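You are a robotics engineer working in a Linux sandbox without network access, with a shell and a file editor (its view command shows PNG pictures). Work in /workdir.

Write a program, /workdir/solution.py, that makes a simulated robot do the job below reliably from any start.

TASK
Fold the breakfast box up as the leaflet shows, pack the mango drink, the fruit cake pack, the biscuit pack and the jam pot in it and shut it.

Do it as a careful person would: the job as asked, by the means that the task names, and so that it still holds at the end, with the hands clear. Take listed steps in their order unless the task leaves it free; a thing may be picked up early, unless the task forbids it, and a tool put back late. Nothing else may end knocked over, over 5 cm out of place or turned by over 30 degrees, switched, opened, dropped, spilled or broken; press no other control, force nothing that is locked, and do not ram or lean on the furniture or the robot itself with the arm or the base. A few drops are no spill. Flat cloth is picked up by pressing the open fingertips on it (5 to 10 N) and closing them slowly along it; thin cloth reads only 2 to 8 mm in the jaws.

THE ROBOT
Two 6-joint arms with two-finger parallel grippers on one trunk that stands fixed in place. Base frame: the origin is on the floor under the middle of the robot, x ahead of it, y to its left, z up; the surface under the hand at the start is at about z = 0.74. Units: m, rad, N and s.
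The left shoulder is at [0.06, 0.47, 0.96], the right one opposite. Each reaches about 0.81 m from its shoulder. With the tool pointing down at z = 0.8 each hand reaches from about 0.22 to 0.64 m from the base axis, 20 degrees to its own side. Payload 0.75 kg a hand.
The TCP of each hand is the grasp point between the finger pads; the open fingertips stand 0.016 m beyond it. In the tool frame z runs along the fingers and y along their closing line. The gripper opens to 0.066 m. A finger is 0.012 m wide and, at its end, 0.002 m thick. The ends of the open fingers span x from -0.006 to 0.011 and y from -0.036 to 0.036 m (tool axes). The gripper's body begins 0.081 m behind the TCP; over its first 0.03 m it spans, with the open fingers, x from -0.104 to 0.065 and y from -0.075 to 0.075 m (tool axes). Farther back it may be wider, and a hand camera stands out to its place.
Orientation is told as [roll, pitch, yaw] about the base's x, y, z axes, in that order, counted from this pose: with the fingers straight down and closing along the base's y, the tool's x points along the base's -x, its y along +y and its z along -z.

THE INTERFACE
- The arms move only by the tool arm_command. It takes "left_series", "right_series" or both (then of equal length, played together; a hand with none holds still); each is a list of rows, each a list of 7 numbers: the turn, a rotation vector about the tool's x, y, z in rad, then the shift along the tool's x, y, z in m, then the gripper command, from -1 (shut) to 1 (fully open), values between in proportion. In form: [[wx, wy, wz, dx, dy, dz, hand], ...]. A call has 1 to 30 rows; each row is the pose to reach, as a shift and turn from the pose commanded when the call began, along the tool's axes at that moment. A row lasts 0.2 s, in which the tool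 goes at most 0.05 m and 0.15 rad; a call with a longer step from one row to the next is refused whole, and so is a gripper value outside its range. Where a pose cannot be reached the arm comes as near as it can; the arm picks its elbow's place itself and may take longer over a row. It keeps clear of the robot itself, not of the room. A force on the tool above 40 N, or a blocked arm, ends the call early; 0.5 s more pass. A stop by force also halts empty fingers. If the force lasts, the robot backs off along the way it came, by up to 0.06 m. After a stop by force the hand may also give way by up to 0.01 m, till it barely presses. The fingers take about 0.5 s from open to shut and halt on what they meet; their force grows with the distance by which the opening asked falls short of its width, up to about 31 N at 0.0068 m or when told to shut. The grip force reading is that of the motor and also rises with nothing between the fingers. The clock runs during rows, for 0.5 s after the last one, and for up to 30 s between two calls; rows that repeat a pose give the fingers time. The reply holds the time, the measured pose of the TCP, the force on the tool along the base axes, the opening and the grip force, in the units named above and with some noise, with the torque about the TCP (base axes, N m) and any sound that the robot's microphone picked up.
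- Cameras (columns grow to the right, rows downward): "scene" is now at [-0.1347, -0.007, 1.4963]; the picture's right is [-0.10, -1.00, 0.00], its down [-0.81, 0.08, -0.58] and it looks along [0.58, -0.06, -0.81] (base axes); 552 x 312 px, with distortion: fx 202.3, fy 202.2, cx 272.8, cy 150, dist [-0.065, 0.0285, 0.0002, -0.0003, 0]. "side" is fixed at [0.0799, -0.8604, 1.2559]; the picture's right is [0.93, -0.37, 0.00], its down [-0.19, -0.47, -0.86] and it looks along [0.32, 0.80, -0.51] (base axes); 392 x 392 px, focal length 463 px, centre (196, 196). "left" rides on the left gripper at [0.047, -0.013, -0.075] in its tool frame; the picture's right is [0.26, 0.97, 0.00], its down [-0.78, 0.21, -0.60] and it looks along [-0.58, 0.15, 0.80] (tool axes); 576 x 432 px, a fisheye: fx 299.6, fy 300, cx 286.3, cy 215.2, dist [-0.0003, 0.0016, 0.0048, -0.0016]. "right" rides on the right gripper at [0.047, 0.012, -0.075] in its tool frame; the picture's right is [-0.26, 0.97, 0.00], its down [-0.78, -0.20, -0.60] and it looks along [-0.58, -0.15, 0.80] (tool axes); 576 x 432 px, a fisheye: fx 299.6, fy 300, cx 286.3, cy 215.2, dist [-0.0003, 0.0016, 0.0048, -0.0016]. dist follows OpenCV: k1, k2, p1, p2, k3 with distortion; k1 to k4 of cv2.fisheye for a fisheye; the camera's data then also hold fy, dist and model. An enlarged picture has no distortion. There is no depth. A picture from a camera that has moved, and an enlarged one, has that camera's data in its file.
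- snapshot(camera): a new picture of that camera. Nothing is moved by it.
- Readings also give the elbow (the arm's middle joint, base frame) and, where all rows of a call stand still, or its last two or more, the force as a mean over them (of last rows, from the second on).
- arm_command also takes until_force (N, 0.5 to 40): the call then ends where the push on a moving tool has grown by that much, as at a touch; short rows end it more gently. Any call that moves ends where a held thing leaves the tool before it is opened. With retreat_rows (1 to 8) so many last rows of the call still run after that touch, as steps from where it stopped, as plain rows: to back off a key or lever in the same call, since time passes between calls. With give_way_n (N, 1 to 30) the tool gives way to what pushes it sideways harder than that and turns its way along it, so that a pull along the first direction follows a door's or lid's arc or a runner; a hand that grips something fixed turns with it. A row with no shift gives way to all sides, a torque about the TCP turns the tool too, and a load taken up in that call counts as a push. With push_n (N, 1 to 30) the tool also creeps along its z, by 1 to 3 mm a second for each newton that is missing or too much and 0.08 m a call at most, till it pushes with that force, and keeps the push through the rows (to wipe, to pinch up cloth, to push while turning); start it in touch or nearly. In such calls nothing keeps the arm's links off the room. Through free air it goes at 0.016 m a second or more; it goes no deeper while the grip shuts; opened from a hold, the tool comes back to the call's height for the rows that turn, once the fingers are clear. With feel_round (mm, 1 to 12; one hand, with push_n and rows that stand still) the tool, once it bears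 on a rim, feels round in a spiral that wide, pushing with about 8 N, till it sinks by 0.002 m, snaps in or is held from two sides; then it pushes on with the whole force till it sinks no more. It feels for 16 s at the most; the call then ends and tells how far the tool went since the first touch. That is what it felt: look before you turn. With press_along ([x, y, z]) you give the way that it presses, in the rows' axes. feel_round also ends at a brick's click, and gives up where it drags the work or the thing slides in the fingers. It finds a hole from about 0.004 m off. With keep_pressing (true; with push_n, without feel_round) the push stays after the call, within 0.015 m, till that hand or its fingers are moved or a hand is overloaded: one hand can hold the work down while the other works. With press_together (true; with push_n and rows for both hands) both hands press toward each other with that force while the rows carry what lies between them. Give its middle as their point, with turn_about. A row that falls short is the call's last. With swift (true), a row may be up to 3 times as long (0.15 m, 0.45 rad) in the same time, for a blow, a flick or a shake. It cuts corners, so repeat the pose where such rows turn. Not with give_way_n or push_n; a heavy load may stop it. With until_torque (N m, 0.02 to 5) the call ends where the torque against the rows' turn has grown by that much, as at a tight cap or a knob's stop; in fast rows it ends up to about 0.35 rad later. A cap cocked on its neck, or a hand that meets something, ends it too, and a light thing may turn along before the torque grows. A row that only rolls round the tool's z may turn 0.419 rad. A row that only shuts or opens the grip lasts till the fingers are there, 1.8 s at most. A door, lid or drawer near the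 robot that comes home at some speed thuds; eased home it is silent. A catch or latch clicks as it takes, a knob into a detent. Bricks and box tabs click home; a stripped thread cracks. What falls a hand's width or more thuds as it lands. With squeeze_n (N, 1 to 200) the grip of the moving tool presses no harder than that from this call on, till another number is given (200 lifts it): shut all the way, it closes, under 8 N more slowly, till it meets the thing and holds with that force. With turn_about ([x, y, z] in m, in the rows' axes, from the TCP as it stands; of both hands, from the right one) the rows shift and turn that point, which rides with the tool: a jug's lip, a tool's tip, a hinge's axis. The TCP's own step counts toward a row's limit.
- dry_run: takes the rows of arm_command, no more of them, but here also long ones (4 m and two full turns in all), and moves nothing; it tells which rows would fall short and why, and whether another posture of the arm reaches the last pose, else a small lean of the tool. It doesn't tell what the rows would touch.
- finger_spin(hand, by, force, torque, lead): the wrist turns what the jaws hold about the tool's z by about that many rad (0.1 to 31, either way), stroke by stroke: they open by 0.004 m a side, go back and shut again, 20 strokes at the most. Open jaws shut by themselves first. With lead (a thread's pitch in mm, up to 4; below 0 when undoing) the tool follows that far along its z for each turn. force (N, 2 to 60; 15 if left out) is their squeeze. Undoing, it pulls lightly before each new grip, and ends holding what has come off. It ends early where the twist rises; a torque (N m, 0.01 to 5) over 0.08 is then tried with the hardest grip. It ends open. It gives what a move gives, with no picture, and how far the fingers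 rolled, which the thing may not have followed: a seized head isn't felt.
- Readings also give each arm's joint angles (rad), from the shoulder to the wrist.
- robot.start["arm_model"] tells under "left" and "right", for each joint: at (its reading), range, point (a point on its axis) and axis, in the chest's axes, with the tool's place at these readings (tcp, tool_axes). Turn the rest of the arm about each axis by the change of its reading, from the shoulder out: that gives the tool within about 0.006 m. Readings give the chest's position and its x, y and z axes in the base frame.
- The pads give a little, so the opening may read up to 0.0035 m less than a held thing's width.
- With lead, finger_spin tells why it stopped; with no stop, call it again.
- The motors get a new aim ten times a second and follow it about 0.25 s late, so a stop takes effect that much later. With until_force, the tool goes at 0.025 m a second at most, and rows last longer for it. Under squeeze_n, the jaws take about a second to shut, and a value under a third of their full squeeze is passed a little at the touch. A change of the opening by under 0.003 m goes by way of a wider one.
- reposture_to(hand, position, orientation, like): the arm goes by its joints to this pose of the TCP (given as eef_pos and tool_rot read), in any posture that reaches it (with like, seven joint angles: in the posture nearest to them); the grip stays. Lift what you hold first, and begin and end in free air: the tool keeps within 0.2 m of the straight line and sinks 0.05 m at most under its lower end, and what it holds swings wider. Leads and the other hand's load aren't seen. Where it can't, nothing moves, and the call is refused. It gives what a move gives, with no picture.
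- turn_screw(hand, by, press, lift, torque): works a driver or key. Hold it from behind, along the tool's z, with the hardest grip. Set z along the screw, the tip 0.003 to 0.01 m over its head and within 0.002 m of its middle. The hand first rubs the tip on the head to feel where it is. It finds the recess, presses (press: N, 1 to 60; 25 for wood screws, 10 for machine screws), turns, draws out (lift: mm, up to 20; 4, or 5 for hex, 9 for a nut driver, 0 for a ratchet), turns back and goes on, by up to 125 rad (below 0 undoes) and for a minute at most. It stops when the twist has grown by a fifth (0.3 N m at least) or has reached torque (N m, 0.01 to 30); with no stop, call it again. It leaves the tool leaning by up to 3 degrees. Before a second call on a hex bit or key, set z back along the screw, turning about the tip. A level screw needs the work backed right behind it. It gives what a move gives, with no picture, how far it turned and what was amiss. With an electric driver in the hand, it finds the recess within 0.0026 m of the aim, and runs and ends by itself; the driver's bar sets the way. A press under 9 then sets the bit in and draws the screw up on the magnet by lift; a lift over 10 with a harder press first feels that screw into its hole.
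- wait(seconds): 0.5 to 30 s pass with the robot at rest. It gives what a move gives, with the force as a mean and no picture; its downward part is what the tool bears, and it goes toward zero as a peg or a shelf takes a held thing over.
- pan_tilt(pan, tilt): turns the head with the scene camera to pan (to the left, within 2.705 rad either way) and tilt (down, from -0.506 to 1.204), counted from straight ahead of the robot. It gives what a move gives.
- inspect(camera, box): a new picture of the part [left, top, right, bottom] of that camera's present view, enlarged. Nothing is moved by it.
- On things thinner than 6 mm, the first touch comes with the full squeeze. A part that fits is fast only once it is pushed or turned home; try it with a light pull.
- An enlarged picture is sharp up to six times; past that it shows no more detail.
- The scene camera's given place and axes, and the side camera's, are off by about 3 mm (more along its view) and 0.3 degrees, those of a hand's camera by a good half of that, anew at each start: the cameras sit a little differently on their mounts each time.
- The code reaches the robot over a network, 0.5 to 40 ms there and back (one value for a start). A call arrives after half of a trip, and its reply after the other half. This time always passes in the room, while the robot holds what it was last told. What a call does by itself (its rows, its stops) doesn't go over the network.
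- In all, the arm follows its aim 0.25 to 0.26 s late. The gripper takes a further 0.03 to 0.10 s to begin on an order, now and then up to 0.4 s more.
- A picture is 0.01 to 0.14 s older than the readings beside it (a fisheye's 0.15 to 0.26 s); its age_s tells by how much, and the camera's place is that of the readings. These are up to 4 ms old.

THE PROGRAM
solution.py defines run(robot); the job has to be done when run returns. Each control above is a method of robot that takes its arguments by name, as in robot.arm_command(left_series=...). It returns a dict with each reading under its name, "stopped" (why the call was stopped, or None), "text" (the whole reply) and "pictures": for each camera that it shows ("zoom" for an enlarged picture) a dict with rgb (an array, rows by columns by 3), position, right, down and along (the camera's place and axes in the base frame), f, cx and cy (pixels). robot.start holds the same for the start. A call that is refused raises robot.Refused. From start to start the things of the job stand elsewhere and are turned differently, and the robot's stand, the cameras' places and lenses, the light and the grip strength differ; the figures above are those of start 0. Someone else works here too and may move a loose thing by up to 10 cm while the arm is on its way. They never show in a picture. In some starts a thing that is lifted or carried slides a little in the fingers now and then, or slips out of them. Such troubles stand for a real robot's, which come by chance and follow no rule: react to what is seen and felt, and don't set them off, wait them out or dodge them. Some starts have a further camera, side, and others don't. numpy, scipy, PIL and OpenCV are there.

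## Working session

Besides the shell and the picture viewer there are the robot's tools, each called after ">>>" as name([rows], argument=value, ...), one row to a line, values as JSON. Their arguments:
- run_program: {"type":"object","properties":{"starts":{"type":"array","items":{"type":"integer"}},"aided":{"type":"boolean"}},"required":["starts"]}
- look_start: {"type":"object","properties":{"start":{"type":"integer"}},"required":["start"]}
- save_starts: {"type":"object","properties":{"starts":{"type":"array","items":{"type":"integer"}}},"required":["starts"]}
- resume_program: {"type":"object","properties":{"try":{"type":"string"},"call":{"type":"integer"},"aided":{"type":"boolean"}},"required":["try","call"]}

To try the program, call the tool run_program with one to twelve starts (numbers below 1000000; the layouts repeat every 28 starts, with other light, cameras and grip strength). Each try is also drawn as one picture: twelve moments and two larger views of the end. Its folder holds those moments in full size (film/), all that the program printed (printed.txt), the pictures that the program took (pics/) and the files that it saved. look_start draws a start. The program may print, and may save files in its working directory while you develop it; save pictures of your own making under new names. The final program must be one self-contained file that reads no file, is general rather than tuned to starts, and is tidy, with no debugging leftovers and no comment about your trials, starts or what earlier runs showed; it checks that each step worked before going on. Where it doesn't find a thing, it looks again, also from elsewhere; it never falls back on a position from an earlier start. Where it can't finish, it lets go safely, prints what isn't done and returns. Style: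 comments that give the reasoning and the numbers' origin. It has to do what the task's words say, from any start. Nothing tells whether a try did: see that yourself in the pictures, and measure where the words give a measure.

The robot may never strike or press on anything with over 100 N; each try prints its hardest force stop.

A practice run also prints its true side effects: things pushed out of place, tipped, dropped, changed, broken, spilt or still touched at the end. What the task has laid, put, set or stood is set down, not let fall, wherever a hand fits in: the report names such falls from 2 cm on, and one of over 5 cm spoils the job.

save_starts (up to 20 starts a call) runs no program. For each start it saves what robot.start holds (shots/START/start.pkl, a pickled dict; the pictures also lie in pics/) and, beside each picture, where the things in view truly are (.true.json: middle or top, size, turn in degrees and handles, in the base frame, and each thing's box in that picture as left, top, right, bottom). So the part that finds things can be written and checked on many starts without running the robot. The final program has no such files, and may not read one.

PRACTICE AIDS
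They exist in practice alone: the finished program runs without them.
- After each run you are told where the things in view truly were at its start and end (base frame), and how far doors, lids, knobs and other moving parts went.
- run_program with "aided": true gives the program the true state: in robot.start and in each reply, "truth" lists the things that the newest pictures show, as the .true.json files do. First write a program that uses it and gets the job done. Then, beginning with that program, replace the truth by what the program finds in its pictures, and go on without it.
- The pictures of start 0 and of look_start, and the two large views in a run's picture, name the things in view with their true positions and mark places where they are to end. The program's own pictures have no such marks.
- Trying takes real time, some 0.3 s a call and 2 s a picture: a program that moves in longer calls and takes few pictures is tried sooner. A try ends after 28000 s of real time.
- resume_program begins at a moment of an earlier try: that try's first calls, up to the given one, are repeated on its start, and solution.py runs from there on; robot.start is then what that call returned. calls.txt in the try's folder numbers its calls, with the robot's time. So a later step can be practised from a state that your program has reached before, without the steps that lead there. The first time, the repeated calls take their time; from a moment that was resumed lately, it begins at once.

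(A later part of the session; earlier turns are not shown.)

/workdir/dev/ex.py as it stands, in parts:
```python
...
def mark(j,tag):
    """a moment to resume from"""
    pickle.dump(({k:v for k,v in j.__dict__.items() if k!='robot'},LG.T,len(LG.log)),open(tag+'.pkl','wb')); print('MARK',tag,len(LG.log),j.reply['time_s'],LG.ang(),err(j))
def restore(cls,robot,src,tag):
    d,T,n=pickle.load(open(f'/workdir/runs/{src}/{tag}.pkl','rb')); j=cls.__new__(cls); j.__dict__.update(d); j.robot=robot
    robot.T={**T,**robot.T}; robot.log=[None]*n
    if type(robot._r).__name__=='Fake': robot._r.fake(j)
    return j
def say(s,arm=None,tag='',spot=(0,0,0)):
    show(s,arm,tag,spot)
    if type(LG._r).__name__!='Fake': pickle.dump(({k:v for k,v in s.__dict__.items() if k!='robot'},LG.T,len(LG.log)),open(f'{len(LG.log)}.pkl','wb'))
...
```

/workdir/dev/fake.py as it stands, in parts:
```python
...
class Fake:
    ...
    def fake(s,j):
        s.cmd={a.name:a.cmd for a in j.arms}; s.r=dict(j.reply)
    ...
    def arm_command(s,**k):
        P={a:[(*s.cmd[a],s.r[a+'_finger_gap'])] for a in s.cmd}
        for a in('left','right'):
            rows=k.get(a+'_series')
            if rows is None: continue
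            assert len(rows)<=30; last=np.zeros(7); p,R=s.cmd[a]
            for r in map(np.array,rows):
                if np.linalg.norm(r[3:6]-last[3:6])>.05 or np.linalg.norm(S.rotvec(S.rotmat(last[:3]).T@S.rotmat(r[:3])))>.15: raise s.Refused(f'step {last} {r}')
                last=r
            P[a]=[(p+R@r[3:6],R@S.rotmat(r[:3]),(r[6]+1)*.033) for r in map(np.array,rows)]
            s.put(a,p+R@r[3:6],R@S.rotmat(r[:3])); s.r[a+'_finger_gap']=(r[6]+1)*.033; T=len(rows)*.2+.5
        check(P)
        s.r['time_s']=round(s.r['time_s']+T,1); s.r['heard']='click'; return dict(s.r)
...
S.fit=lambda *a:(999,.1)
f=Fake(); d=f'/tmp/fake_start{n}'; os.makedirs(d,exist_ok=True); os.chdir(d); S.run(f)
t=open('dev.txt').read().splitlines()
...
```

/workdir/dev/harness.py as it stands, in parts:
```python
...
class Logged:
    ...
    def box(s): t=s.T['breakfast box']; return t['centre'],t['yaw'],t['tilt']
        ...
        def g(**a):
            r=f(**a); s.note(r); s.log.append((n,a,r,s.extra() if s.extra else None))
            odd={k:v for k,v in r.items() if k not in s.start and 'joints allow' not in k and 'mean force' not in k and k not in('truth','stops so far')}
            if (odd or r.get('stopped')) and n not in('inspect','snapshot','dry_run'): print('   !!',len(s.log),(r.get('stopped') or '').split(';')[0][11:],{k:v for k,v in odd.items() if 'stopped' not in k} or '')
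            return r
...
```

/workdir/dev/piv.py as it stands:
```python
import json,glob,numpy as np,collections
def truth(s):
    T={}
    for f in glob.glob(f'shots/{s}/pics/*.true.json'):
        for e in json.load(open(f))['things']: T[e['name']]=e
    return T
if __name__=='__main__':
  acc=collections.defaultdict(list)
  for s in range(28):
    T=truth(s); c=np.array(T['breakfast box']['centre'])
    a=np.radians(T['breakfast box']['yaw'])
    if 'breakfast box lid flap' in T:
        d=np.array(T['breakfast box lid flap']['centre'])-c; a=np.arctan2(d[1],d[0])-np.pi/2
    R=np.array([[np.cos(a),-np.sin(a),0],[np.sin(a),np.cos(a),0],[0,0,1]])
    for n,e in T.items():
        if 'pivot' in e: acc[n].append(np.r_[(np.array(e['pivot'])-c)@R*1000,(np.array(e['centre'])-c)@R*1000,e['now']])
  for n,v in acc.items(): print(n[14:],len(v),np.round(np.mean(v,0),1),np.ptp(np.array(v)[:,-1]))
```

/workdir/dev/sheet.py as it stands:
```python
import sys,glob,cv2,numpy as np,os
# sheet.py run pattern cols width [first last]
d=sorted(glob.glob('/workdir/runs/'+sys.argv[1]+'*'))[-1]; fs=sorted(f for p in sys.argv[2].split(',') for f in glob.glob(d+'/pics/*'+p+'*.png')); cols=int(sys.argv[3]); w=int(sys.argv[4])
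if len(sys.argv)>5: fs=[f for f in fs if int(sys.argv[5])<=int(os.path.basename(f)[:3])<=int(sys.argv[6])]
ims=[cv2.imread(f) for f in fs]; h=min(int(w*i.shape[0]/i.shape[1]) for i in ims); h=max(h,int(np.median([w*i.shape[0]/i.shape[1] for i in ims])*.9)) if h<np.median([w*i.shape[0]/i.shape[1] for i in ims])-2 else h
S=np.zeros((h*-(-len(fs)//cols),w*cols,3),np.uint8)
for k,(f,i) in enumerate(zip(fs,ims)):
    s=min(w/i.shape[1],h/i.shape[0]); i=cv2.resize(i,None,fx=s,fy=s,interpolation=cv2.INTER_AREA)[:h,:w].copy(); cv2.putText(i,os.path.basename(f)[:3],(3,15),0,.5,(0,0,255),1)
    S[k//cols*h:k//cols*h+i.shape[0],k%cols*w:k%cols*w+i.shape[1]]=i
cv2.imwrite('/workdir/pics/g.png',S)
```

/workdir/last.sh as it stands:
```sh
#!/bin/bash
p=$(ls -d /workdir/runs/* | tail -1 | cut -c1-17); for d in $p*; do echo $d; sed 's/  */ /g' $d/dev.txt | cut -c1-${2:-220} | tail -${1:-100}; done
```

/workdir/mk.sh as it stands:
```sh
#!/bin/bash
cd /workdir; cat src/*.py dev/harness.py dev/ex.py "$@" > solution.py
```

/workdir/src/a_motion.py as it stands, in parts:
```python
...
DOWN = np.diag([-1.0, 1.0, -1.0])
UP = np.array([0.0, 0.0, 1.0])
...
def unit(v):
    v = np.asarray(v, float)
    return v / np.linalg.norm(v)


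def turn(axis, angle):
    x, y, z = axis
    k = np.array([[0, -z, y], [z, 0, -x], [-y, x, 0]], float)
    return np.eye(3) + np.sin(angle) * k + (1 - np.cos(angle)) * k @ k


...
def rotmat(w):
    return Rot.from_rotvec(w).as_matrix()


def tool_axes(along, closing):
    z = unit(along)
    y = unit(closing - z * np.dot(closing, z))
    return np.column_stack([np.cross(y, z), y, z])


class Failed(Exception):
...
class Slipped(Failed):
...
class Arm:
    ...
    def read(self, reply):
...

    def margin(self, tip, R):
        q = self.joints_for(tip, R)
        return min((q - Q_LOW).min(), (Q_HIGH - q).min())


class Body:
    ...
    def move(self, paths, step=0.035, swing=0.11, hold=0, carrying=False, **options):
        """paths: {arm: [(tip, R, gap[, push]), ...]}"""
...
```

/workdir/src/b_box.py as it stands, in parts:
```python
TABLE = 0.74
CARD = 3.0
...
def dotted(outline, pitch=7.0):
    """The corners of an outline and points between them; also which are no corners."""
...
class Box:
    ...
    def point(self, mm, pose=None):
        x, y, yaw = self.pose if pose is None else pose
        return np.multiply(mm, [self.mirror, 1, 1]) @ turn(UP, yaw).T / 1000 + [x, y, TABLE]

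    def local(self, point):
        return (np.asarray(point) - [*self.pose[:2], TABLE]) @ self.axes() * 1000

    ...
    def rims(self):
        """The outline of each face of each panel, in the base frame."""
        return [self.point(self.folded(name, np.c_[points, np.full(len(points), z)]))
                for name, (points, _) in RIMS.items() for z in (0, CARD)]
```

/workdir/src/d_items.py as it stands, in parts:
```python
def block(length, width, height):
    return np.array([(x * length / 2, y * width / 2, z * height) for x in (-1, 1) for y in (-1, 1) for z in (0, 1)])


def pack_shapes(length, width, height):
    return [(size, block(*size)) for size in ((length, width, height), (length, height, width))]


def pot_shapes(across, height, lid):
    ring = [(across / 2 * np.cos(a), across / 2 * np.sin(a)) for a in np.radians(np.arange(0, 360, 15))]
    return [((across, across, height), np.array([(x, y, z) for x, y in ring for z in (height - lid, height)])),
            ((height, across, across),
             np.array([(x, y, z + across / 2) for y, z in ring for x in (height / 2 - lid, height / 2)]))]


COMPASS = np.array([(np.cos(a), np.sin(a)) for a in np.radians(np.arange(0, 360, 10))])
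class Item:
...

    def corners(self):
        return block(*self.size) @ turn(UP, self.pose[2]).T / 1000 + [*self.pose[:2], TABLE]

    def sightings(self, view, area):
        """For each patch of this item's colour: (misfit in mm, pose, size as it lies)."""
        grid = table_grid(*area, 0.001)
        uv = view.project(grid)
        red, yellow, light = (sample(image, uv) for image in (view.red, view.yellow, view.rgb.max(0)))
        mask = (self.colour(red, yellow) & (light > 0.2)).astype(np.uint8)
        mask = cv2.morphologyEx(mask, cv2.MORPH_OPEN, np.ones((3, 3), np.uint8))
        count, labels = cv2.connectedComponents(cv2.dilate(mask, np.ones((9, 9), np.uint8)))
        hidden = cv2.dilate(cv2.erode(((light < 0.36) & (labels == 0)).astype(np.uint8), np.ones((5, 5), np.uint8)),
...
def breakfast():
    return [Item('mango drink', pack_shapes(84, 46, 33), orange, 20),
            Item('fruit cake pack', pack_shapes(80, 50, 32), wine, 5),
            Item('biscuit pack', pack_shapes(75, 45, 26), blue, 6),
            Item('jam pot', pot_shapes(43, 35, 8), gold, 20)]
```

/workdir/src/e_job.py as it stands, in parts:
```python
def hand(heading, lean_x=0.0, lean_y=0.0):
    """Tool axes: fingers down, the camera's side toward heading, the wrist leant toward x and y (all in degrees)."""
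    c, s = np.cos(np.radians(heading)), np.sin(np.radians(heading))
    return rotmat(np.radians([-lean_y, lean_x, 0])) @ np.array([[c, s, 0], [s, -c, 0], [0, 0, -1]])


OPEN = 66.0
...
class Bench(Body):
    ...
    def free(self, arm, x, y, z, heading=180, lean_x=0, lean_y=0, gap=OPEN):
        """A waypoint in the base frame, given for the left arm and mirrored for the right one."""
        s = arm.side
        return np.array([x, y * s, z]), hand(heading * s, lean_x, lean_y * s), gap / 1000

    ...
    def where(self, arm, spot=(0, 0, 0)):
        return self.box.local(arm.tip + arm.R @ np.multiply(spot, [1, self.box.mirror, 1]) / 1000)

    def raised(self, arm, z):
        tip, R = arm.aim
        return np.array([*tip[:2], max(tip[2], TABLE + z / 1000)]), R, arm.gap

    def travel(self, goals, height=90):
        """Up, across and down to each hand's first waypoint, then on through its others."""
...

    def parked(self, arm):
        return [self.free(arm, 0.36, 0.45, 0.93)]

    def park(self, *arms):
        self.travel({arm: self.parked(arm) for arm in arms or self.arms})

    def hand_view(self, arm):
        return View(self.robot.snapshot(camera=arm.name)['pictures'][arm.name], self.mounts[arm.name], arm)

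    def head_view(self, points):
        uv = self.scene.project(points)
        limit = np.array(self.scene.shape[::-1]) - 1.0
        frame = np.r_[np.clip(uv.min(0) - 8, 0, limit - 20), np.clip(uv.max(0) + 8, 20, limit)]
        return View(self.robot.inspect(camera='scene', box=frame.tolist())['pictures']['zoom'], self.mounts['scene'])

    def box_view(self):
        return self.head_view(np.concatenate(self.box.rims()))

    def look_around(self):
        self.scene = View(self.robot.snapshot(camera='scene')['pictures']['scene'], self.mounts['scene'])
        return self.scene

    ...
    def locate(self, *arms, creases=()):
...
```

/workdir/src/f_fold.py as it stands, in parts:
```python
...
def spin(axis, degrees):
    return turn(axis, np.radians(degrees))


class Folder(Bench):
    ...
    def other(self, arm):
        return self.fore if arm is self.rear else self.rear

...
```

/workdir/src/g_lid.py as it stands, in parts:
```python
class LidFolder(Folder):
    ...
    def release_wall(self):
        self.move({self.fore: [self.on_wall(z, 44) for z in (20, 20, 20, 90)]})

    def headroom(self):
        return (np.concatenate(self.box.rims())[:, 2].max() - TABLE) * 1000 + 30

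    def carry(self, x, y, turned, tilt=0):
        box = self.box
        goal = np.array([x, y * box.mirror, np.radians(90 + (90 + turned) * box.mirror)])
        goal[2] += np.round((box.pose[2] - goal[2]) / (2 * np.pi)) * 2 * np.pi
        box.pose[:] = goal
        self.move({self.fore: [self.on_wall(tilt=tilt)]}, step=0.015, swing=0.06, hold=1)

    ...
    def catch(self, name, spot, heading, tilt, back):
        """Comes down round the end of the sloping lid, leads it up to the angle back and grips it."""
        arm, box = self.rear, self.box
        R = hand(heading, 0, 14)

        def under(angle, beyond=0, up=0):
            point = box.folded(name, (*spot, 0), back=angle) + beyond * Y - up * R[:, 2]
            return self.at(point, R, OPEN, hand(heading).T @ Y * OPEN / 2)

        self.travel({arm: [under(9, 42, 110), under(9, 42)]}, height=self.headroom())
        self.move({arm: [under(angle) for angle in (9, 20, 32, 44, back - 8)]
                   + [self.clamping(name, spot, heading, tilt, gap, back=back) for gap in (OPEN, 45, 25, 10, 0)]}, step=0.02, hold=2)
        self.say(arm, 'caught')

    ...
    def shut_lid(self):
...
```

```bash
cd /workdir && ./last.sh | sed 's/earB[RL]=9[0-2][0-9.?]* //g' | tail -n +5
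```

```text
upright 166 319.6 r [ -1.3 82.8 211. ] F [ 4. 10. -2.] 2.0 back=85? lid=9.2 err[4.5 0.1 0.5]
MARK up 168 323.4 back=30? err[4.6 0.3 0.4]
caught 173 340.1 r [120.3 162. 179.8] F [-4. -5. 0.] 2.0 back=65? lid=4.4 err[6.3 1.9 1.4]
over 175 349.2 r [ 72.1 149.3 184.6] F [-1. -2. -1.] 2.4 back=69? lid=-1.6 flap=-14.6 wingR=141.9 err[ 1.9 -0.3 0.6]
MARK near 177 352.8 back=69? lid=-1.6? flap=-14.6? wingR=81.8 err[ 1.1 -0.2 0.3]
caught 182 365.2 r [-120.8 193. 163. ] F [ 7. 4. -1.] 2.0 back=55? lid=3.1 flap=-3.8 wingR=81.8? err[5. 1. 0.1]
over 185 375.1 r [-68.6 180.7 172.7] F [-5. -3. -0.] 2.0 back=54? lid=2.8 flap=-13.9 wingR=81.8? wingL=144.9 err[ 4.4 1.3 -0.2] tilt 1
MARK far 187 378.7 back=54? lid=2.8? flap=-13.9? wingR=81.8? wingL=83.6 err[ 4.9 1.3 -0.1] tilt 1
caught 191 391.0 r [ -0.8 172.6 225.2] F [-5. -4. 1.] 2.0 back=65? lid=5.7 flap=-1.6 wingR=81.8? wingL=83.6 err[4.9 1.2 0.4]
over 193 396.6 r [ 0.4 301. 66.9] F [4. 7. 1.] 2.0 back=12? flap=108.8 wingR=81.7 wingL=83.6 err[5.6 1. 0.7] tilt 1
MARK flap 195 399.7 back=23? flap=58.9 wingR=81.7? wingL=83.6 err[4.9 0.7 0.5] tilt 1
MARK open 197 403.4 back=26? flap=58.9 wingR=81.7 wingL=83.6? err[6.4 2.1 1.1]
upright 201 413.2 r [ 0.7 120.4 90. ] F [6. 5. 3.] 65.6 back=85.6 lid=6.5 flap=58.9? wingR=81.7? wingL=83.6 err[ 4.6 -0.6 -0.1]
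(12, 24, 36) 202 415.7 r [-0.4 87.2 80.2] F [5. 5. 5.] 66.0 back=90.5 lid=32.2 flap=58.9? wingR=81.7? wingL=83.6 err[ 3.9 -0.6 -0.4]
(48, 60) 203 417.7 r [-0.3 69.7 63.8] F [6. 5. 5.] 66.0 back=90.5 lid=56.8 flap=58.4 wingR=81.7? wingL=83.6? err[ 3.9 -0.6 -0.4]
(72,) 204 419.1 r [ 0.2 65. 53.4] F [5. 4. 5.] 66.0 back=90.5 lid=69.1 flap=58.4 wingR=81.7? wingL=83.6? err[ 3.9 -0.6 -0.4]
flap in 208 423.4 l [ -1.1 -75.6 84. ] F [ 4. -8. 3.] 0.0 back=90.4 lid=70.3 flap=107.8 wingR=81.7? wingL=87.5? err[ 3.9 -0.6 -0.4]
entered 209 424.9 l [ -0.4 -79.9 59.8] F [-1. -4. 2.] 0.0 back=87.4 lid=84.8 flap=99.2 wingR=81.7? wingL=87.5? err[ 3.6 -0.6 -0.1]
left 210 426.3 l [ -0.7 -101.5 114.2] F [ 1. 1. -3.] 0.0 back=87.2 lid=86.0 flap=91.3 wingR=87.5 wingL=87.7 err[ 3.6 -0.6 -0.1]
down 211 429.5 l [ 2.6 -63.6 49.6] F [-2. 0. 4.] 0.0 back=87.7 lid=93.9 flap=85.9 wingR=87.5? wingL=87.7? earBR=89.8 earBL=89.6 err[ 3.6 -0.9 -0.1]
MARK shut 213 430.9 back=87.6 lid=94.0 flap=85.7 wingR=87.5? wingL=87.7? earBR=89.7 earBL=89.5 err[ 4.9 -3.2 -0.4]
 215 441.5 back=87.6 lid=94.0 flap=85.7 wingR=87.5? wingL=87.7? earBR=89.7 earBL=89.5 err[ 4.9 -3.2 -0.4]
```

```bash
cd /workdir && mkdir -p keep && cp -r src keep/src_048 && python3 dev/sheet.py 048 zoom,left 3 400 200 999
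```

```text
(no output)
```

View /workdir/pics/g.png

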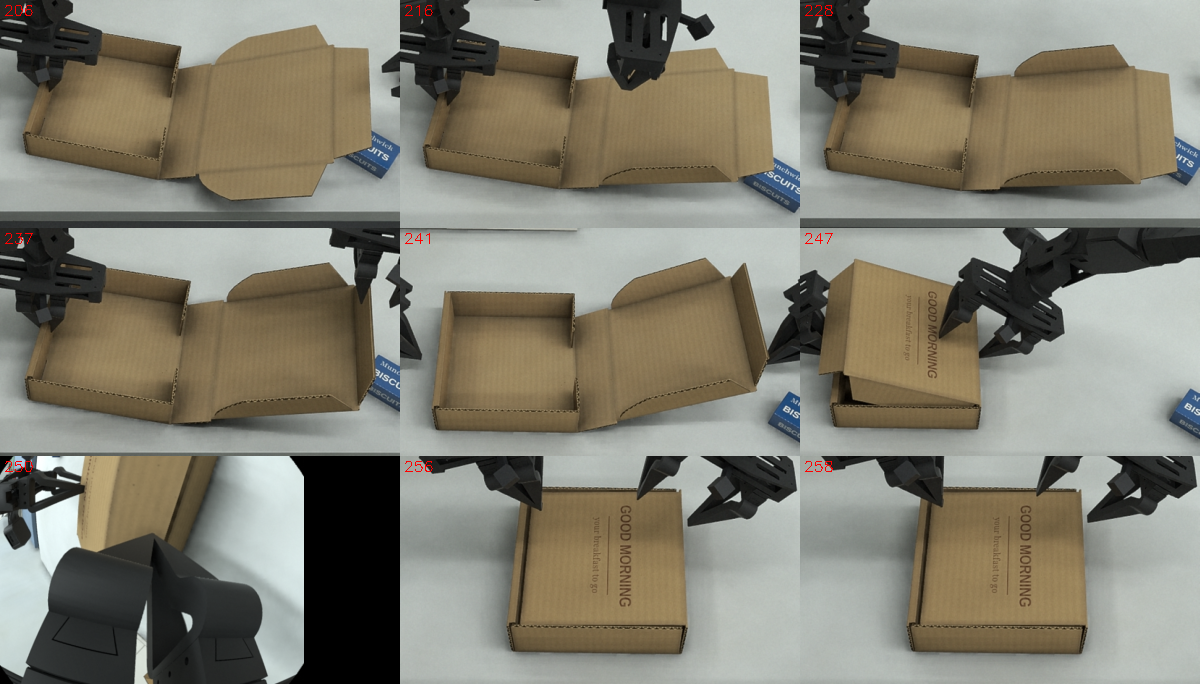

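```bash
cd /workdir && cat dev/t2.py | head -30; cd dev; timeout 300 python3 t2.py 2>&1 | tail -20 | cut -c1-200
```

```text
import sys,time; sys.path[:0]=['/workdir','/workdir/dev']
from solution import *; from piv import truth
import collections
A=collections.defaultdict(list); tiles=[]
for s in range(28):
    st=pickle.load(open(f'shots/{s}/start.pkl','rb')); T=truth(s)
    for cam in ('scene','side'):
        v=View(st['pictures'][cam],np.zeros(6))
        for n in ('mango drink','fruit cake pack','biscuit pack','jam pot','breakfast box'):
            if n not in T: continue
            e=T[n]; g=table_grid(-.45,.46,-.45,.46,.1,.5).reshape(-1,3)*e['size']*([.6,.6,1] if 'jam' in n else 1)@turn(UP,np.radians(e['yaw'])).T+e['centre']
            uv=v.project(g)[None]
            if uv.min()<0 or (uv.max((0,1))>np.array(v.shape[::-1])).any(): continue
            c=np.median([sample(x,uv)[0] for x in (v.red,v.yellow,v.rgb.max(0))],1)
            if c[2]>.22: A[n].append(c)
for n,a in A.items(): print(n,len(a),np.round(np.percentile(a,[3,50,97],0).T,2).tolist())
for s in (4,7,20):
    st,log=pickle.load(open(f'runs/008_start{s}/log.pkl','rb')); T=truth(s)
    for n in ('mango drink','fruit cake pack','biscuit pack','jam pot'):
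        best=None
        for l in log:
            for cam,p in l[2]['pictures'].items():
                c=np.array(T[n]['centre']); uv=project(p,c); sc=p['f']/np.linalg.norm(c-p['position']); h=int(sc*.06)
                if h<uv[0]<p['rgb'].shape[1]-h and h<uv[1]<p['rgb'].shape[0]-h and (best is None or sc>best[0]): best=(sc,p['rgb'][int(uv[1])-h:int(uv[1])+h,int(uv[0])-h:int(uv[0])+h])
        tiles.append(cv2.resize(best[1],(150,150),interpolation=cv2.INTER_CUBIC))
cv2.imwrite('pics/g.png',np.vstack([np.hstack(tiles[:6]),np.hstack(tiles[6:])])[...,::-1])
Traceback (most recent call last):
  File "/workdir/dev/t2.py", line 6, in <module>
    st=pickle.load(open(f'shots/{s}/start.pkl','rb')); T=truth(s)
                   ~~~~^^^^^^^^^^^^^^^^^^^^^^^^^^^^^
FileNotFoundError: [Errno 2] No such file or directory: 'shots/0/start.pkl'
```

```bash
cd /workdir && cat dev/t3.py; timeout 400 python3 dev/t3.py 2>&1 | tail -30 | cut -c1-160
```

```text
import sys,time; sys.path[:0]=['/workdir','/workdir/dev']
from solution import *; from piv import truth
import collections
A=collections.defaultdict(list); t=time.time()
for s in range(28):
    st=pickle.load(open(f'shots/{s}/start.pkl','rb')); T=truth(s)
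    m=np.zeros(6); v=View(st['pictures']['scene'],m); b=Box(); b.pose[:]=true_pose(list(T.values()))
    fit(b,[v],[(m,k,.003 if k<3 else .005) for k in range(6)],(6,4,3))
    for it in breakfast():
        f=it.sightings(v,(.18,.72,-.68,.68)); e=T[it.name]
        if not f: print(s,it.name,'none'); continue
        c,p,size=f[0]; d=(np.array(p[:2])-e['centre'][:2])*1000; dy=(np.degrees(p[2])-e['yaw']+90)%180-90 if 'jam' not in it.name else 0
        if abs(d).max()>4 or abs(dy)>6 or size!=it.size or c>3: print(s,it.name,round(c,1),d.round(1),round(dy),size)
        else: A[it.name].append([c,*d,dy])
for n,a in A.items(): print(n,len(a),np.mean(a,0).round(1),np.std(a,0).round(1))
print((time.time()-t)/112)
13 biscuit pack 3.0 [-0.4  0.1] -2 (75, 45, 26)
15 mango drink 4.9 [4.6 2.7] -7 (84, 46, 33)
17 mango drink 3.5 [-2.  -1.4] -3 (84, 46, 33)
18 mango drink 3.4 [-0.8  2.6] 2 (84, 46, 33)
18 fruit cake pack 6.9 [-7.  12.5] 0 (80, 50, 32)
18 jam pot 1.4 [-4.9  1.7] 0 (43, 43, 35)
19 mango drink 3.0 [ 0.2 -0.6] -1 (84, 46, 33)
19 biscuit pack 3.1 [0.  0.5] 0 (75, 45, 26)
20 mango drink 3.6 [0.2 0.9] -3 (84, 46, 33)
20 jam pot 1.9 [-4.8  2.4] 0 (43, 43, 35)
21 mango drink 3.3 [-1.3  0.8] 3 (84, 46, 33)
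21 biscuit pack 3.2 [ 0.8 -2.1] -2 (75, 45, 26)
22 mango drink 3.4 [-1.1 -1.6] -3 (84, 46, 33)
22 fruit cake pack none
23 mango drink 3.4 [-2.4  0.8] 4 (84, 46, 33)
24 mango drink 3.2 [-1.5  1.1] -1 (84, 46, 33)
24 fruit cake pack 4.1 [-0.2 -0.1] -1 (80, 50, 32)
25 mango drink 3.1 [0.1 2.1] -1 (84, 46, 33)
25 biscuit pack 3.2 [ 0.6 -0.9] -1 (75, 45, 26)
26 mango drink 3.8 [ 0.5 -1.1] 2 (84, 46, 33)
26 biscuit pack 3.5 [-0.2  0.5] 2 (75, 45, 26)
26 jam pot 1.6 [-4.   3.4] 0 (43, 43, 35)
27 mango drink 6.2 [6.9 1.8] -9 (84, 46, 33)
27 biscuit pack 3.0 [-3.7  0.5] -2 (75, 45, 26)
27 jam pot 1.6 [-7.5  3.7] 0 (43, 43, 35)
fruit cake pack 23 [ 2.5 -0.3  0.  -0.3] [0.2 1.4 1.  2.1]
biscuit pack 19 [ 2.7  1.   0.  -1.4] [0.3 1.2 1.2 2.5]
jam pot 20 [ 1.6 -2.3  2.1  0. ] [0.1 1.2 0.8 0. ]
mango drink 9 [ 2.8 -0.6  0.4 -0.8] [0.2 1.4 1.7 2.7]
0.1327174369777952
```

```bash
cd /workdir && python3 - <<'E'
import sys; sys.path[:0]=['/workdir','/workdir/dev']
import numpy as np
from piv import truth
for s in range(28):
    T=truth(s); o=[n for n in T if not n.startswith('breakfast') and n not in('mango drink','fruit cake pack','biscuit pack','jam pot')]
    f=lambda n:'%3d,%4d,%4d'%(*np.multiply(T[n]['centre'][:2],1000),T[n]['yaw']) if n in T else '-'
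    print(s,*[f(n) for n in('breakfast box','mango drink','fruit cake pack','biscuit pack','jam pot')],o,sep=' | ')
import cv2
ims=[cv2.imread(f'shots/{s}/pics/000_scene.png') if __import__('os').path.exists(f'shots/{s}/pics/000_scene.png') else None for s in (2,4,15,18,22,27)]
cv2.imwrite('pics/g.png',np.vstack([np.hstack([i[20:230,90:460] for i in ims[:3]]),np.hstack([i[20:230,90:460] for i in ims[3:]])]))
E
```

```text
0 | 427,  33, 153 | 417, 458, -59 | 487, 315, 129 | 303,-462, 128 | 486,-341,  38 | []
1 | 453,  88, 153 | 408, 400,  78 | 591, 446,-105 | 472,-266,-144 | 450,-420, -70 | []
2 | 413,  19,  -1 | 386, 488,  24 | 501, 425, 179 | 343,-496, -93 | 547,-240,  94 | []
3 | 427, -35, 146 | 316, 313, 167 | 431, 338,-141 | 243,-440,-114 | 476,-410,  16 | []
4 | 383,   2,-178 | 310, 485,  27 | 453, 283, 178 | 321,-413, 177 | 415,-443, 177 | []
5 | 427, 185, 177 | 331, 451,-160 | 493, 504,  40 | 440,-276, 117 | 572,-261, -82 | []
6 | 406,-122, -11 | 368, 458, 133 | 505, 325,-128 | 300,-430,-105 | 389,-409, -98 | []
7 | 462,  70,-175 | 319, 318,  78 | 329, 442, -48 | 327,-371,-134 | 445,-479, 174 | []
8 | 403, 111, 169 | 311, 506,  35 | 515, 509, 132 | 317,-327, 112 | 508,-281,-107 | []
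9 | 361,  12, 159 | 327, 350,-116 | 487, 461,  -2 | 421,-432, -95 | 556,-320,  13 | []
10 | 374,  68,-155 | 298, 478,  60 | 512, 349,  18 | 372,-360, 133 | 364,-505,-141 | []
11 | 413, 111,-173 | 347, 474,  40 | 345, 378,-179 | 513,-420, -97 | 405,-391,-173 | []
12 | 417, 165, 158 | 322, 390,-163 | 591, 371, 124 | 305,-286,  43 | 395,-323,-144 | []
13 | 454,  52,-169 | 385, 368,-100 | 558, 322,-133 | 292,-347, -40 | 395,-351,-149 | []
14 | 470,  91,-169 | 443, 334, -21 | 560, 410,-123 | 436,-335,  14 | 585,-381, -67 | []
15 | 315,  34,-159 | 241, 410, 175 | 473, 421,  -8 | 294,-471, 100 | 318,-350,-151 | []
16 | 397,  87, 174 | 370, 353,-118 | 502, 369,-169 | 487,-417, 118 | 295,-455, 159 | []
17 | 455,   8,-172 | 400, 467, 131 | 436, 339,  52 | 304,-380,-111 | 308,-238, -98 | []
18 | 383,   7,-159 | 320, 413, -74 | 608, 310, -92 | 305,-343, 139 | 322,-481,  43 | []
19 | 455,  -7,-167 | 356, 326, 119 | 482, 325, 132 | 567,-435,-116 | 350,-287,-117 | []
20 | 436,  33,-175 | 348, 320, -20 | 458, 301,  39 | 368,-412, -47 | 588,-349, -81 | []
21 | 359,  76, 156 | 538, 295,-150 | 257, 447, -75 | 248,-396,  84 | 440,-406, 129 | []
22 | 475,  11,-165 | 427, 418, 159 | 603, 287, -10 | 396,-352, 174 | 537,-379,-176 | []
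23 | 378,  38,-172 | 522, 314,-151 | 329, 363,  50 | 521,-378,  -3 | 292,-318, -26 | []
24 | 429,  66, 168 | 362, 365, 116 | 587, 327, -63 | 384,-376, -93 | 546,-442, -46 | []
25 | 384, 101,-167 | 371, 353, 109 | 501, 404, -55 | 333,-308,  48 | 385,-491, 157 | []
26 | 428, 111, 169 | 435, 564, -80 | 319, 390, -58 | 525,-276,  40 | 345,-336, 142 | []
27 | 423, 114, -15 | 241, 302, -38 | 302, 430,  65 | 273,-449,-131 | 450,-437, 170 | []
```

View /workdir/pics/g.png

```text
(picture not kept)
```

```bash
cd /workdir && cat > src/h_pack.py <<'E'


# Where the food is looked for: what the two arms can reach, and a little more.
REACHED = (0.15, 0.75, -0.72, 0.72)
# Height of the fingertips over the table while they grip food that lies on it.
GRIP_Z = 8.0
# The edge of the plate that the arms stand on, and the far side of the work place, where the leaflet stands.
FENCE = np.array([(0.2, y, z) for y in np.arange(-0.7, 0.7, 0.01) for z in (0.8, 0.82, 0.845)]
                 + [(0.65, y, z) for y in np.arange(-0.22, 0.22, 0.01) for z in np.arange(0.76, 1.0, 0.02)])


def elbow_room(tip, R, gap, points):
    """The least distance in mm of these points from the hand: its rail, bracket, camera and fingers."""
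    g = 500 * gap
    parts = [(-35, 35, -75, 75, -127, -97), (-106, -30, -25, 25, -141, -91), (27, 63, -33, 33, -111, -76)]
    for width, thickness, start, end in ((6, 4, -16, 0), (11, 11, -41, -16), (20, 28, -97, -41)):
        parts += [(-width, width, g, g + thickness, start, end), (-width, width, -g - thickness, -g, start, end)]
    low, high = np.reshape(parts, (-1, 3, 2)).transpose(2, 0, 1)
    mm = ((points - tip) @ R * 1000)[:, None]
    outside = np.maximum(low - mm, mm - high)
    return (np.linalg.norm(np.maximum(outside, 0), axis=-1) + np.minimum(outside.max(-1), 0)).min()


class Packer(LidFolder):
    def recognise(self, item, view, radius, limit):
        x, y, _ = item.pose
        found = item.sightings(view, (x - radius, x + radius, y - radius, y + radius))
        self.note(item, found)
        if found and found[0][0] < limit:
            item.pose, item.size = np.array(found[0][1]), found[0][2]
            return True
        return False

    def spot(self, item):
        """Looks for the item in the head's picture, then closely at each likely place."""
        for _, pose, _ in item.sightings(self.scene, REACHED)[:4:2]:
            item.pose = np.array(pose)
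            if self.recognise(item, self.head_view(block(200, 300, 40) / 1000 + [*pose[:2], TABLE]), 0.12, 5):
                return True
        return False

    def survey(self, items):
        """Finds these items; the arms make way, and at last their own cameras search, if one is hidden."""
        missing = list(items)
        for place in (None, (0.33, 0.13, 1.03), (0.3, 0.45, 1.0), (0.45, 0.62, 1.0)):
            if place:
                self.travel({arm: [self.free(arm, *place)] for arm in self.arms}, height=self.headroom())
            self.look_around()
            missing = [item for item in missing if not self.spot(item)]
            if not missing:
                return
        for place in ((x, y, 0.95) for y in (0.55, 0.35, 0.15) for x in (0.28, 0.44)):
            self.move({arm: [self.free(arm, *place)] for arm in self.arms}, hold=2)
            for arm in self.arms:
                view = self.hand_view(arm)
                for item in list(missing):
                    item.pose = np.array([arm.tip[0] + 0.1, arm.tip[1], 0])
                    if self.recognise(item, view, 0.22, 9):
                        missing.remove(item)
            if not missing:
                return
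        raise Failed(f'the {missing[0].name} is nowhere to be seen')

    def obstacles(self, item):
        return np.concatenate(self.box.rims() + [other.outline() for other in self.items if other is not item])

    def gripping(self, pose, z, flip, pitch, gap):
        """A waypoint over food at this pose, with the fingers closing across it."""
        return np.array([*pose[:2], TABLE + z / 1000]), hand(np.degrees(pose[2]) + flip) @ spin(Y, pitch), gap / 1000

    def plan_grip(self, item, goals, z):
        """Chooses the arm, how it takes the item and the goal, for most room and reach at both ends."""
        points, width = np.r_[self.obstacles(item), FENCE], item.size[1]

        def ease(arm, pose, z, flip, pitch, gap):
            low, high = (self.gripping(pose, height, flip, pitch, gap) for height in (z, z + 110))
            return min(elbow_room(*low, points) + 3, 100 * arm.margin(*low[:2]), 100 * arm.margin(*high[:2]))

        options = []
        for arm in self.arms:
            for pitch in (0, -10, 10, -20, 20, -30, 30):
                take = max((min(ease(arm, item.pose, GRIP_Z, flip, pitch, gap), 0.6 * (gap - width)), gap, flip)
                           for flip in range(0, 360, 30 if item.round() else 180) for gap in (OPEN, width + 8))
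                put = max((min(ease(arm, goal, z, flip, pitch, width + 8), 12), -k, flip)
                          for k, goal in enumerate(goals) for flip in (0, 180))
                options.append((min(take[0], put[0]) + 0.2 * (take[0] + put[0]) - abs(pitch) / 8,
                                (arm, pitch, take[1], take[2], goals[-put[1]], put[2])))
        score, plan = max(options, key=lambda option: option[0])
        self.note('plan', (round(score, 1), plan[0].name, *plan[1:4], plan[5]))
        return plan

    def take(self, item, goals, z):
        """Grips the item once the hand's camera has seen it lie between the fingers; returns the plan, or None."""
        for _ in range(4):
            plan = arm, pitch, gap, flip, _, _ = self.plan_grip(item, goals, z)
            before = item.pose
            hover = self.gripping(before, item.size[2] + 25, flip, pitch, OPEN)
            near = np.linalg.norm(hover[0] - arm.tip) < 0.05
            self.travel({arm: [hover] * 2, self.other(arm): self.parked(self.other(arm))},
                        height=70 if near else self.headroom())
            if not self.recognise(item, self.hand_view(arm), 0.13, 7):
                return None
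            turned = 0 if item.round() else (item.pose[2] - before[2] + np.pi / 2) % np.pi - np.pi / 2
            item.pose[2] = before[2] + turned
            if np.linalg.norm(item.pose[:2] - before[:2]) < 0.012 and abs(turned) < 0.25:
                break
        else:
            return None
        self.move({arm: [self.gripping(item.pose, height, flip, pitch, gap) for height in (item.size[2] + 12, GRIP_Z)]},
                  step=0.012)
        self.move({arm: [(*arm.aim, 0.0)]}, hold=5, squeeze_n=item.squeeze)
        self.say(arm, 'gripped')
        return plan

    def convey(self, item, goals, floor=0):
        """One attempt to pick the item up and set it down at one of the goals."""
        plan = self.take(item, goals, GRIP_Z + floor)
        if not plan:
            return
        arm, pitch, _, _, goal, flip = plan
        width, points = item.size[1], self.obstacles(item)
        end, R, _ = self.gripping(goal, GRIP_Z + floor + 1, flip, pitch, 0)
        start = arm.aim[0]
        shares = np.linspace(0, 1, int(np.linalg.norm(end - start) / 0.025) + 3)
        line = start + np.outer(shares, end - start)
        # As low as the things on the way allow, with one rise and one descent.
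        near = np.linalg.norm(line[:, None, :2] - points[:, :2], axis=2) < 0.07
        tops = np.where(near, points[:, 2], TABLE).max(1) + 0.03
        line[:, 2] = np.minimum(np.maximum.accumulate(tops), np.maximum.accumulate(tops[::-1])[::-1])
        path = [(tip, axes, 0.0) for tip, axes in zip(line, arm.turning(arm.aim, (end, R), shares))]
        try:
            for leg, step in ((path[:1], 0.012), (path[1:], 0.028), ([(end, R, 0.0)], 0.012)):
                if abs(1000 * arm.opening - width) > 9:
                    raise Slipped(f'the {item.name} is not in the fingers')
                self.move({arm: leg}, step=step, carrying=True)
            self.say(arm, 'put')
            item.pose = goal
        except Slipped as slip:
            self.note('slip', slip)
        gap = min(max(arm.opening, width / 1000) + 0.009, 0.066)
        self.move({arm: [(*arm.aim, gap)]}, hold=2, squeeze_n=200)
        self.move({arm: [self.raised(arm, 75)]}, step=0.02)

    def slot(self, item):
        """The item's place in the box: the jam and the biscuits toward the right arm, the others lengthwise beside them."""
        x, yaw, ys = {'jam pot': (-42, 90, (57, -44)), 'biscuit pack': (38, 0, (49, -41)),
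                      'mango drink': (-42, 90, (-17, 32)), 'fruit cake pack': (38, 90, (-22, 33))}[item.name]
        return np.array([*self.box.point((x, ys[self.fore is self.right], 0))[:2], self.box.pose[2] + np.radians(yaw)])

    def packed(self, item):
        """Lying flat in the box, clear of where the wings and the flap come down."""
        x, y, _ = self.box.local(item.outline()).T
        return abs(x).max() < 90 and -76 < y.min() and y.max() < 95

    def pack(self):
        self.survey(self.items)
        for item in self.items:
            for _ in range(6):
                if self.packed(item):
                    break
                self.locate()
                self.convey(item, [self.slot(item)], CARD)
                self.park()
                self.survey([item])
            else:
                raise Failed(f'the {item.name} does not get into the box')
E
python3 - <<'E'
p='/workdir/src/d_items.py'; s=open(p).read()
i=s.index("    def corners"); k=s.index("    def sightings")
s=s[:i]+'''    def round(self):
        return self.size[0] == self.size[1]

    def outline(self):
        """Points along the upper rim and halfway down, in the base frame."""
        rim = COMPASS * self.size[0] / 2 if self.round() else dotted(block(*self.size)[[0, 2, 6, 4], :2].tolist())[0]
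        points = np.concatenate([np.c_[rim, np.full(len(rim), share * self.size[2])] for share in (0.5, 1)])
        return points @ turn(UP, self.pose[2]).T / 1000 + [*self.pose[:2], TABLE]

'''+s[k:]
i=s.index("    return [Item('mango")
s=s[:i]+'''    return [Item('jam pot', pot_shapes(43, 35, 8), gold, 14),
            Item('biscuit pack', pack_shapes(75, 45, 26), blue, 5),
            Item('mango drink', pack_shapes(84, 46, 33), orange, 14),
            Item('fruit cake pack', pack_shapes(80, 50, 32), wine, 4.5)]
'''
open(p,'w').write(s)
p='/workdir/src/a_motion.py'; s=open(p).read()
s=s.replace('''    def margin(self, tip, R):''','''    def turning(self, start, end, shares):
        """Tool axes between two poses: the fingers swing the short way, and roll the way that the wrist can."""
        rolls = []
        for tip, R in (start, end):
            outward = unit([*(tip - self.shoulder)[:2], 0])
            x, y, _ = tilted(R[:, 2]).T @ R[:, 0]
            bearing = np.arctan2(outward[1], outward[0])
            rolls.append(bearing + (np.arctan2(y, x) - bearing) % (2 * np.pi) - np.pi)
        return [tilted(start[1][:, 2] * (1 - u) + end[1][:, 2] * u) @ turn(UP, rolls[0] * (1 - u) + rolls[1] * u) @ DOWN
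                for u in shares]

    def margin(self, tip, R):''').replace('''def tool_axes(along, closing):
    z = unit(along)
    y = unit(closing - z * np.dot(closing, z))
    return np.column_stack([np.cross(y, z), y, z])
''','''def tilted(along):
    """The least turn that takes straight down to this direction."""
    axis = np.cross(-UP, unit(along))
    return rotmat(axis / np.sinc(np.arccos(np.clip(-unit(along)[2], -1, 1)) / np.pi))
''').replace('''            outward = unit([*(tip - self.shoulder)[:2], 0])
''','''            outward = tip - self.shoulder
''')
open(p,'w').write(s)
p='/workdir/src/e_job.py'; s=open(p).read()
s=s.replace("self.travel({arm: self.parked(arm) for arm in arms or self.arms})","self.travel({arm: self.parked(arm) for arm in arms or self.arms}, height=self.headroom())").replace("    def parked(self","""    def headroom(self):
        return max(90, (np.concatenate(self.box.rims())[:, 2].max() - TABLE) * 1000 + 30)

    def parked(self""")
open(p,'w').write(s)
p='/workdir/src/g_lid.py'; s=open(p).read()
i=s.index("    def headroom"); k=s.index("    def carry")
s=(s[:i]+s[k:]).replace("under(9, 42, 110), under(9, 42)","under(11.5, 42, 110), under(11.5, 42)").replace("(9, 20, 32","(11.5, 20, 32").replace("(53, 4)","(54, 2)")
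open(p,'w').write(s)
E
cat >> dev/ex.py <<'E'
def note(s,what,found):
    if isinstance(what,str): return print('  ',what,found)
    if not found: return print('   see',what.name,'nothing')
    c,p,size=found[0]; t=LG.T.get(what.name)
    print('   see',what.name[:5],round(c,1),np.round(np.multiply(p,[1000,1000,57.3])),'' if size==what.shapes[0][0] else size,*(['err',np.round((np.subtract(p[:2],t['centre'][:2]))*1000),round((np.degrees(p[2])-t['yaw']+90)%180-90),'tilt',t.get('tilt')] if t and what.name in LG.seen else []))
Bench.note=note
E
cat > dev/e12.py <<'E'
def experiment(robot):
    j=restore(Packer,robot,'048_start7','flap'); j.items=breakfast()
    LG.only=('back','lid','flap')
    j.carry(.395,.02,0); j.release_wall(); j.pack(); j.box_view(); mark(j,'packed'); j.shut_lid(); j.park(); j.box_view(); mark(j,'shut')
E
cat >> dev/fake.py <<'E'
E
python3 - <<'E'
p='/workdir/dev/fake.py'; s=open(p).read()
s=s.replace("f=Fake();","""def spot(j,item):
    if item.pose is None: t=S.LG.T.get(item.name,dict(centre=[.6,.29],yaw=0)); item.pose=np.array([*t['centre'][:2],np.radians(t['yaw'])])
    return True
S.Packer.spot=spot; S.Packer.recognise=lambda *a:True
f=Fake();""")
open(p,'w').write(s)
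E
./mk.sh dev/e12.py && CL=20 python3 dev/fake.py 7; grep -E "plan|slip" /tmp/fake_start7/dev.txt | head
```

```text
7 | sim time | 475.7 | lines | 57 | experiment:1296 pack:1216 Error Failed('the jam pot does not get into the box')
   plan (np.float64(7.1), 'right', 0, 66.0, 330, 0)
   slip the jam pot is not in the fingers
   plan (np.float64(7.1), 'right', 0, 66.0, 330, 0)
   slip the jam pot is not in the fingers
   plan (np.float64(7.1), 'right', 0, 66.0, 330, 0)
   slip the jam pot is not in the fingers
   plan (np.float64(7.1), 'right', 0, 66.0, 330, 0)
   slip the jam pot is not in the fingers
   plan (np.float64(7.1), 'right', 0, 66.0, 330, 0)
   slip the jam pot is not in the fingers
```

```bash
cd /workdir && python3 - <<'E'
p='/workdir/dev/fake.py'; s=open(p).read()
s=s.replace("s.r[a+'_finger_gap']=(r[6]+1)*.033; T=","s.sq=k.get('squeeze_n',getattr(s,'sq',200)); s.r[a+'_finger_gap']=max((r[6]+1)*.033,.046*(s.sq<200)); T=")
open(p,'w').write(s)
E
sed -i "s/(round(score, 1), plan/(round(float(score), 1), plan/" src/h_pack.py; ./mk.sh dev/e12.py && CL=20 python3 dev/fake.py 7; grep -E "plan|slip" /tmp/fake_start7/dev.txt | head
```

```text
7 | sim time | 425.3 | lines | 16 | experiment:1296 pack:1213 park:613 travel:604 move:176 Error Failed('the right hand cannot reach [ 0.437  -0.037   0.9102] [ 0.8433  0.9451  0.494   0.0143  1.7415 -0.6686]')
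    send:218<convey:1185<pack:1212 reach 18 q2=1.05
    send:218<convey:1191<pack:1212 reach 18 q2=1.05
   plan (7.1, 'right', 0, 66.0, 330, 0)
```

```bash
cd /workdir && sed -i "s/for height in (z, z + 110))/for height in (z, 175))/" src/h_pack.py; ./mk.sh dev/e12.py && CL=20 python3 dev/fake.py 7; grep -E "plan|slip" /tmp/fake_start7/dev.txt | head
```

```text
7 | sim time | 540.2 | lines | 81
    send:218<take:1159<convey:1167 reach 19 q6=2.82
    send:218<take:1161<convey:1167 reach 19 q6=2.82
    send:218<travel:604<park:613 reach 13 q3=0.55
   plan (5.9, 'right', 0, 66.0, 330, 180)
   plan (8.4, 'right', -10, 66.0, 180, 180)
   plan (5.3, 'left', 0, 66.0, 180, 0)
   plan (6.7, 'left', 0, 66.0, 180, 0)
```

```bash
cd /workdir && sed -i "s/100 \* arm.margin(\*low\[:2\]), 100 \* arm.margin(\*high\[:2\])/50 * arm.margin(*low[:2]), 50 * arm.margin(*high[:2])/; s/abs(pitch) \/ 8/abs(pitch) \/ 10/" src/h_pack.py; ./mk.sh dev/e12.py && CL=20 python3 dev/fake.py 7; grep -E "plan|slip" /tmp/fake_start7/dev.txt | head
```

```text
7 | sim time | 533.8 | lines | 79
    send:218<travel:604<park:613 reach 13 q3=0.55
   plan (5.8, 'right', -10, 66.0, 330, 0)
   plan (7.6, 'right', 0, 66.0, 180, 0)
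   plan (3.9, 'left', 0, 66.0, 180, 0)
   plan (6.7, 'left', 0, 66.0, 180, 0)
```

>>> resume_program(try="048_start7", call=195, aided=true)

```text
start 7: the program ran to its end; ended at 586 s after 114 calls; force stops 0; side effects: none; picture: runs/049_start7/film.png
truly, at the start (base frame, m): breakfast box middle [0.462, 0.07, 0.741], turned -175.0 degrees; mango drink middle [0.319, 0.318, 0.756], turned 78.0 degrees; breakfast box inside top [0.462, 0.068, 0.743], turned -175.0 degrees; fruit cake pack middle [0.329, 0.442, 0.756], turned -48.0 degrees; biscuit pack middle [0.327, -0.371, 0.753], turned -134.0 degrees; jam pot middle [0.445, -0.479, 0.757], turned 174.0 degrees; breakfast box inner wall middle [0.446, 0.244, 0.741], turned to -0.0 degrees (shut 90.0, open 0.0); breakfast box wall top middle [0.448, 0.215, 0.741], turned to -0.0 degrees (shut 90.0, open 0.0); breakfast box front wall middle [0.451, 0.187, 0.741], turned to -0.0 degrees (shut 90.0, open 0.0); breakfast box right lid wing middle [0.373, -0.172, 0.741], turned to 0.0 degrees (shut 90.0, open 0.0); breakfast box right back ear middle [0.352, -0.058, 0.741], turned to 0.0 degrees (shut 90.0, open 0.0); breakfast box right front ear middle [0.329, 0.175, 0.741], turned to -0.0 degrees (shut 90.0, open 0.0); breakfast box left front ear middle [0.572, 0.198, 0.741], turned to -0.0 degrees (shut 90.0, open 0.0); breakfast box lid middle [0.484, -0.158, 0.741], turned to 0.0 degrees (shut 90.0, open 0.0); breakfast box back wall middle [0.473, -0.047, 0.741], turned to -0.0 degrees (shut 90.0, open 0.0); breakfast box right side middle [0.341, 0.058, 0.741], turned to 0.0 degrees (shut 90.0, open 0.0)
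truly, at the end (base frame, m): breakfast box middle [0.389, 0.019, 0.741], turned 180.0 degrees; mango drink middle [0.43, 0.035, 0.759], turned -91.0 degrees; breakfast box inside top [0.389, 0.017, 0.743], turned 180.0 degrees; fruit cake pack middle [0.351, 0.045, 0.759], turned -91.0 degrees; biscuit pack middle [0.352, -0.03, 0.756], turned 1.0 degrees; jam pot middle [0.43, -0.04, 0.76], turned 45.0 degrees; breakfast box wall top middle [0.389, 0.107, 0.793], turned to 80.5 degrees (shut 90.0, open 0.0); breakfast box front wall middle [0.389, 0.111, 0.767], turned to 89.5 degrees (shut 90.0, open 0.0); breakfast box right front ear middle [0.322, 0.107, 0.767], turned to 89.6 degrees (shut 90.0, open 0.0); breakfast box inner wall middle [0.389, 0.104, 0.769], turned to 98.6 degrees (shut 90.0, open 0.0); breakfast box lid flap middle [0.389, 0.1, 0.768], turned to 87.9 degrees (shut 90.0, open 0.0); breakfast box back wall middle [0.389, -0.073, 0.767], turned to 88.9 degrees (shut 90.0, open 0.0); breakfast box right back ear middle [0.321, -0.069, 0.767], turned to 89.7 degrees (shut 90.0, open 0.0); breakfast box left back ear middle [0.457, -0.069, 0.767], turned to 91.8 degrees (shut 90.0, open 0.0)
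truly, parts that move: breakfast box inner wall turns from 90 (shut) to 0 (open) degrees: -0 at the start, -0 to 109.3 on the way, 98.6 at the end; breakfast box wall top turns from 90 (shut) to 0 (open) degrees: -0 at the start, -0 to 80.8 on the way, 80.5 at the end; breakfast box front wall turns from 90 (shut) to 0 (open) degrees: -0 at the start, -0 to 90 on the way, 89.5 at the end; breakfast box right lid wing turns from 90 (shut) to 0 (open) degrees: 0 at the start, -0.6 to 141.9 on the way, 87.5 at the end; breakfast box right back ear turns from 90 (shut) to 0 (open) degrees: 0 at the start, 0 to 91.1 on the way, 89.7 at the end; breakfast box right front ear turns from 90 (shut) to 0 (open) degrees: -0 at the start, -0 to 89.9 on the way, 89.6 at the end; breakfast box left front ear turns from 90 (shut) to 0 (open) degrees: -0 at the start, -0 to 89.6 on the way, 89.6 at the end; breakfast box lid turns from 90 (shut) to 0 (open) degrees: 0 at the start, -3.1 to 92.2 on the way, 92.2 at the end
```

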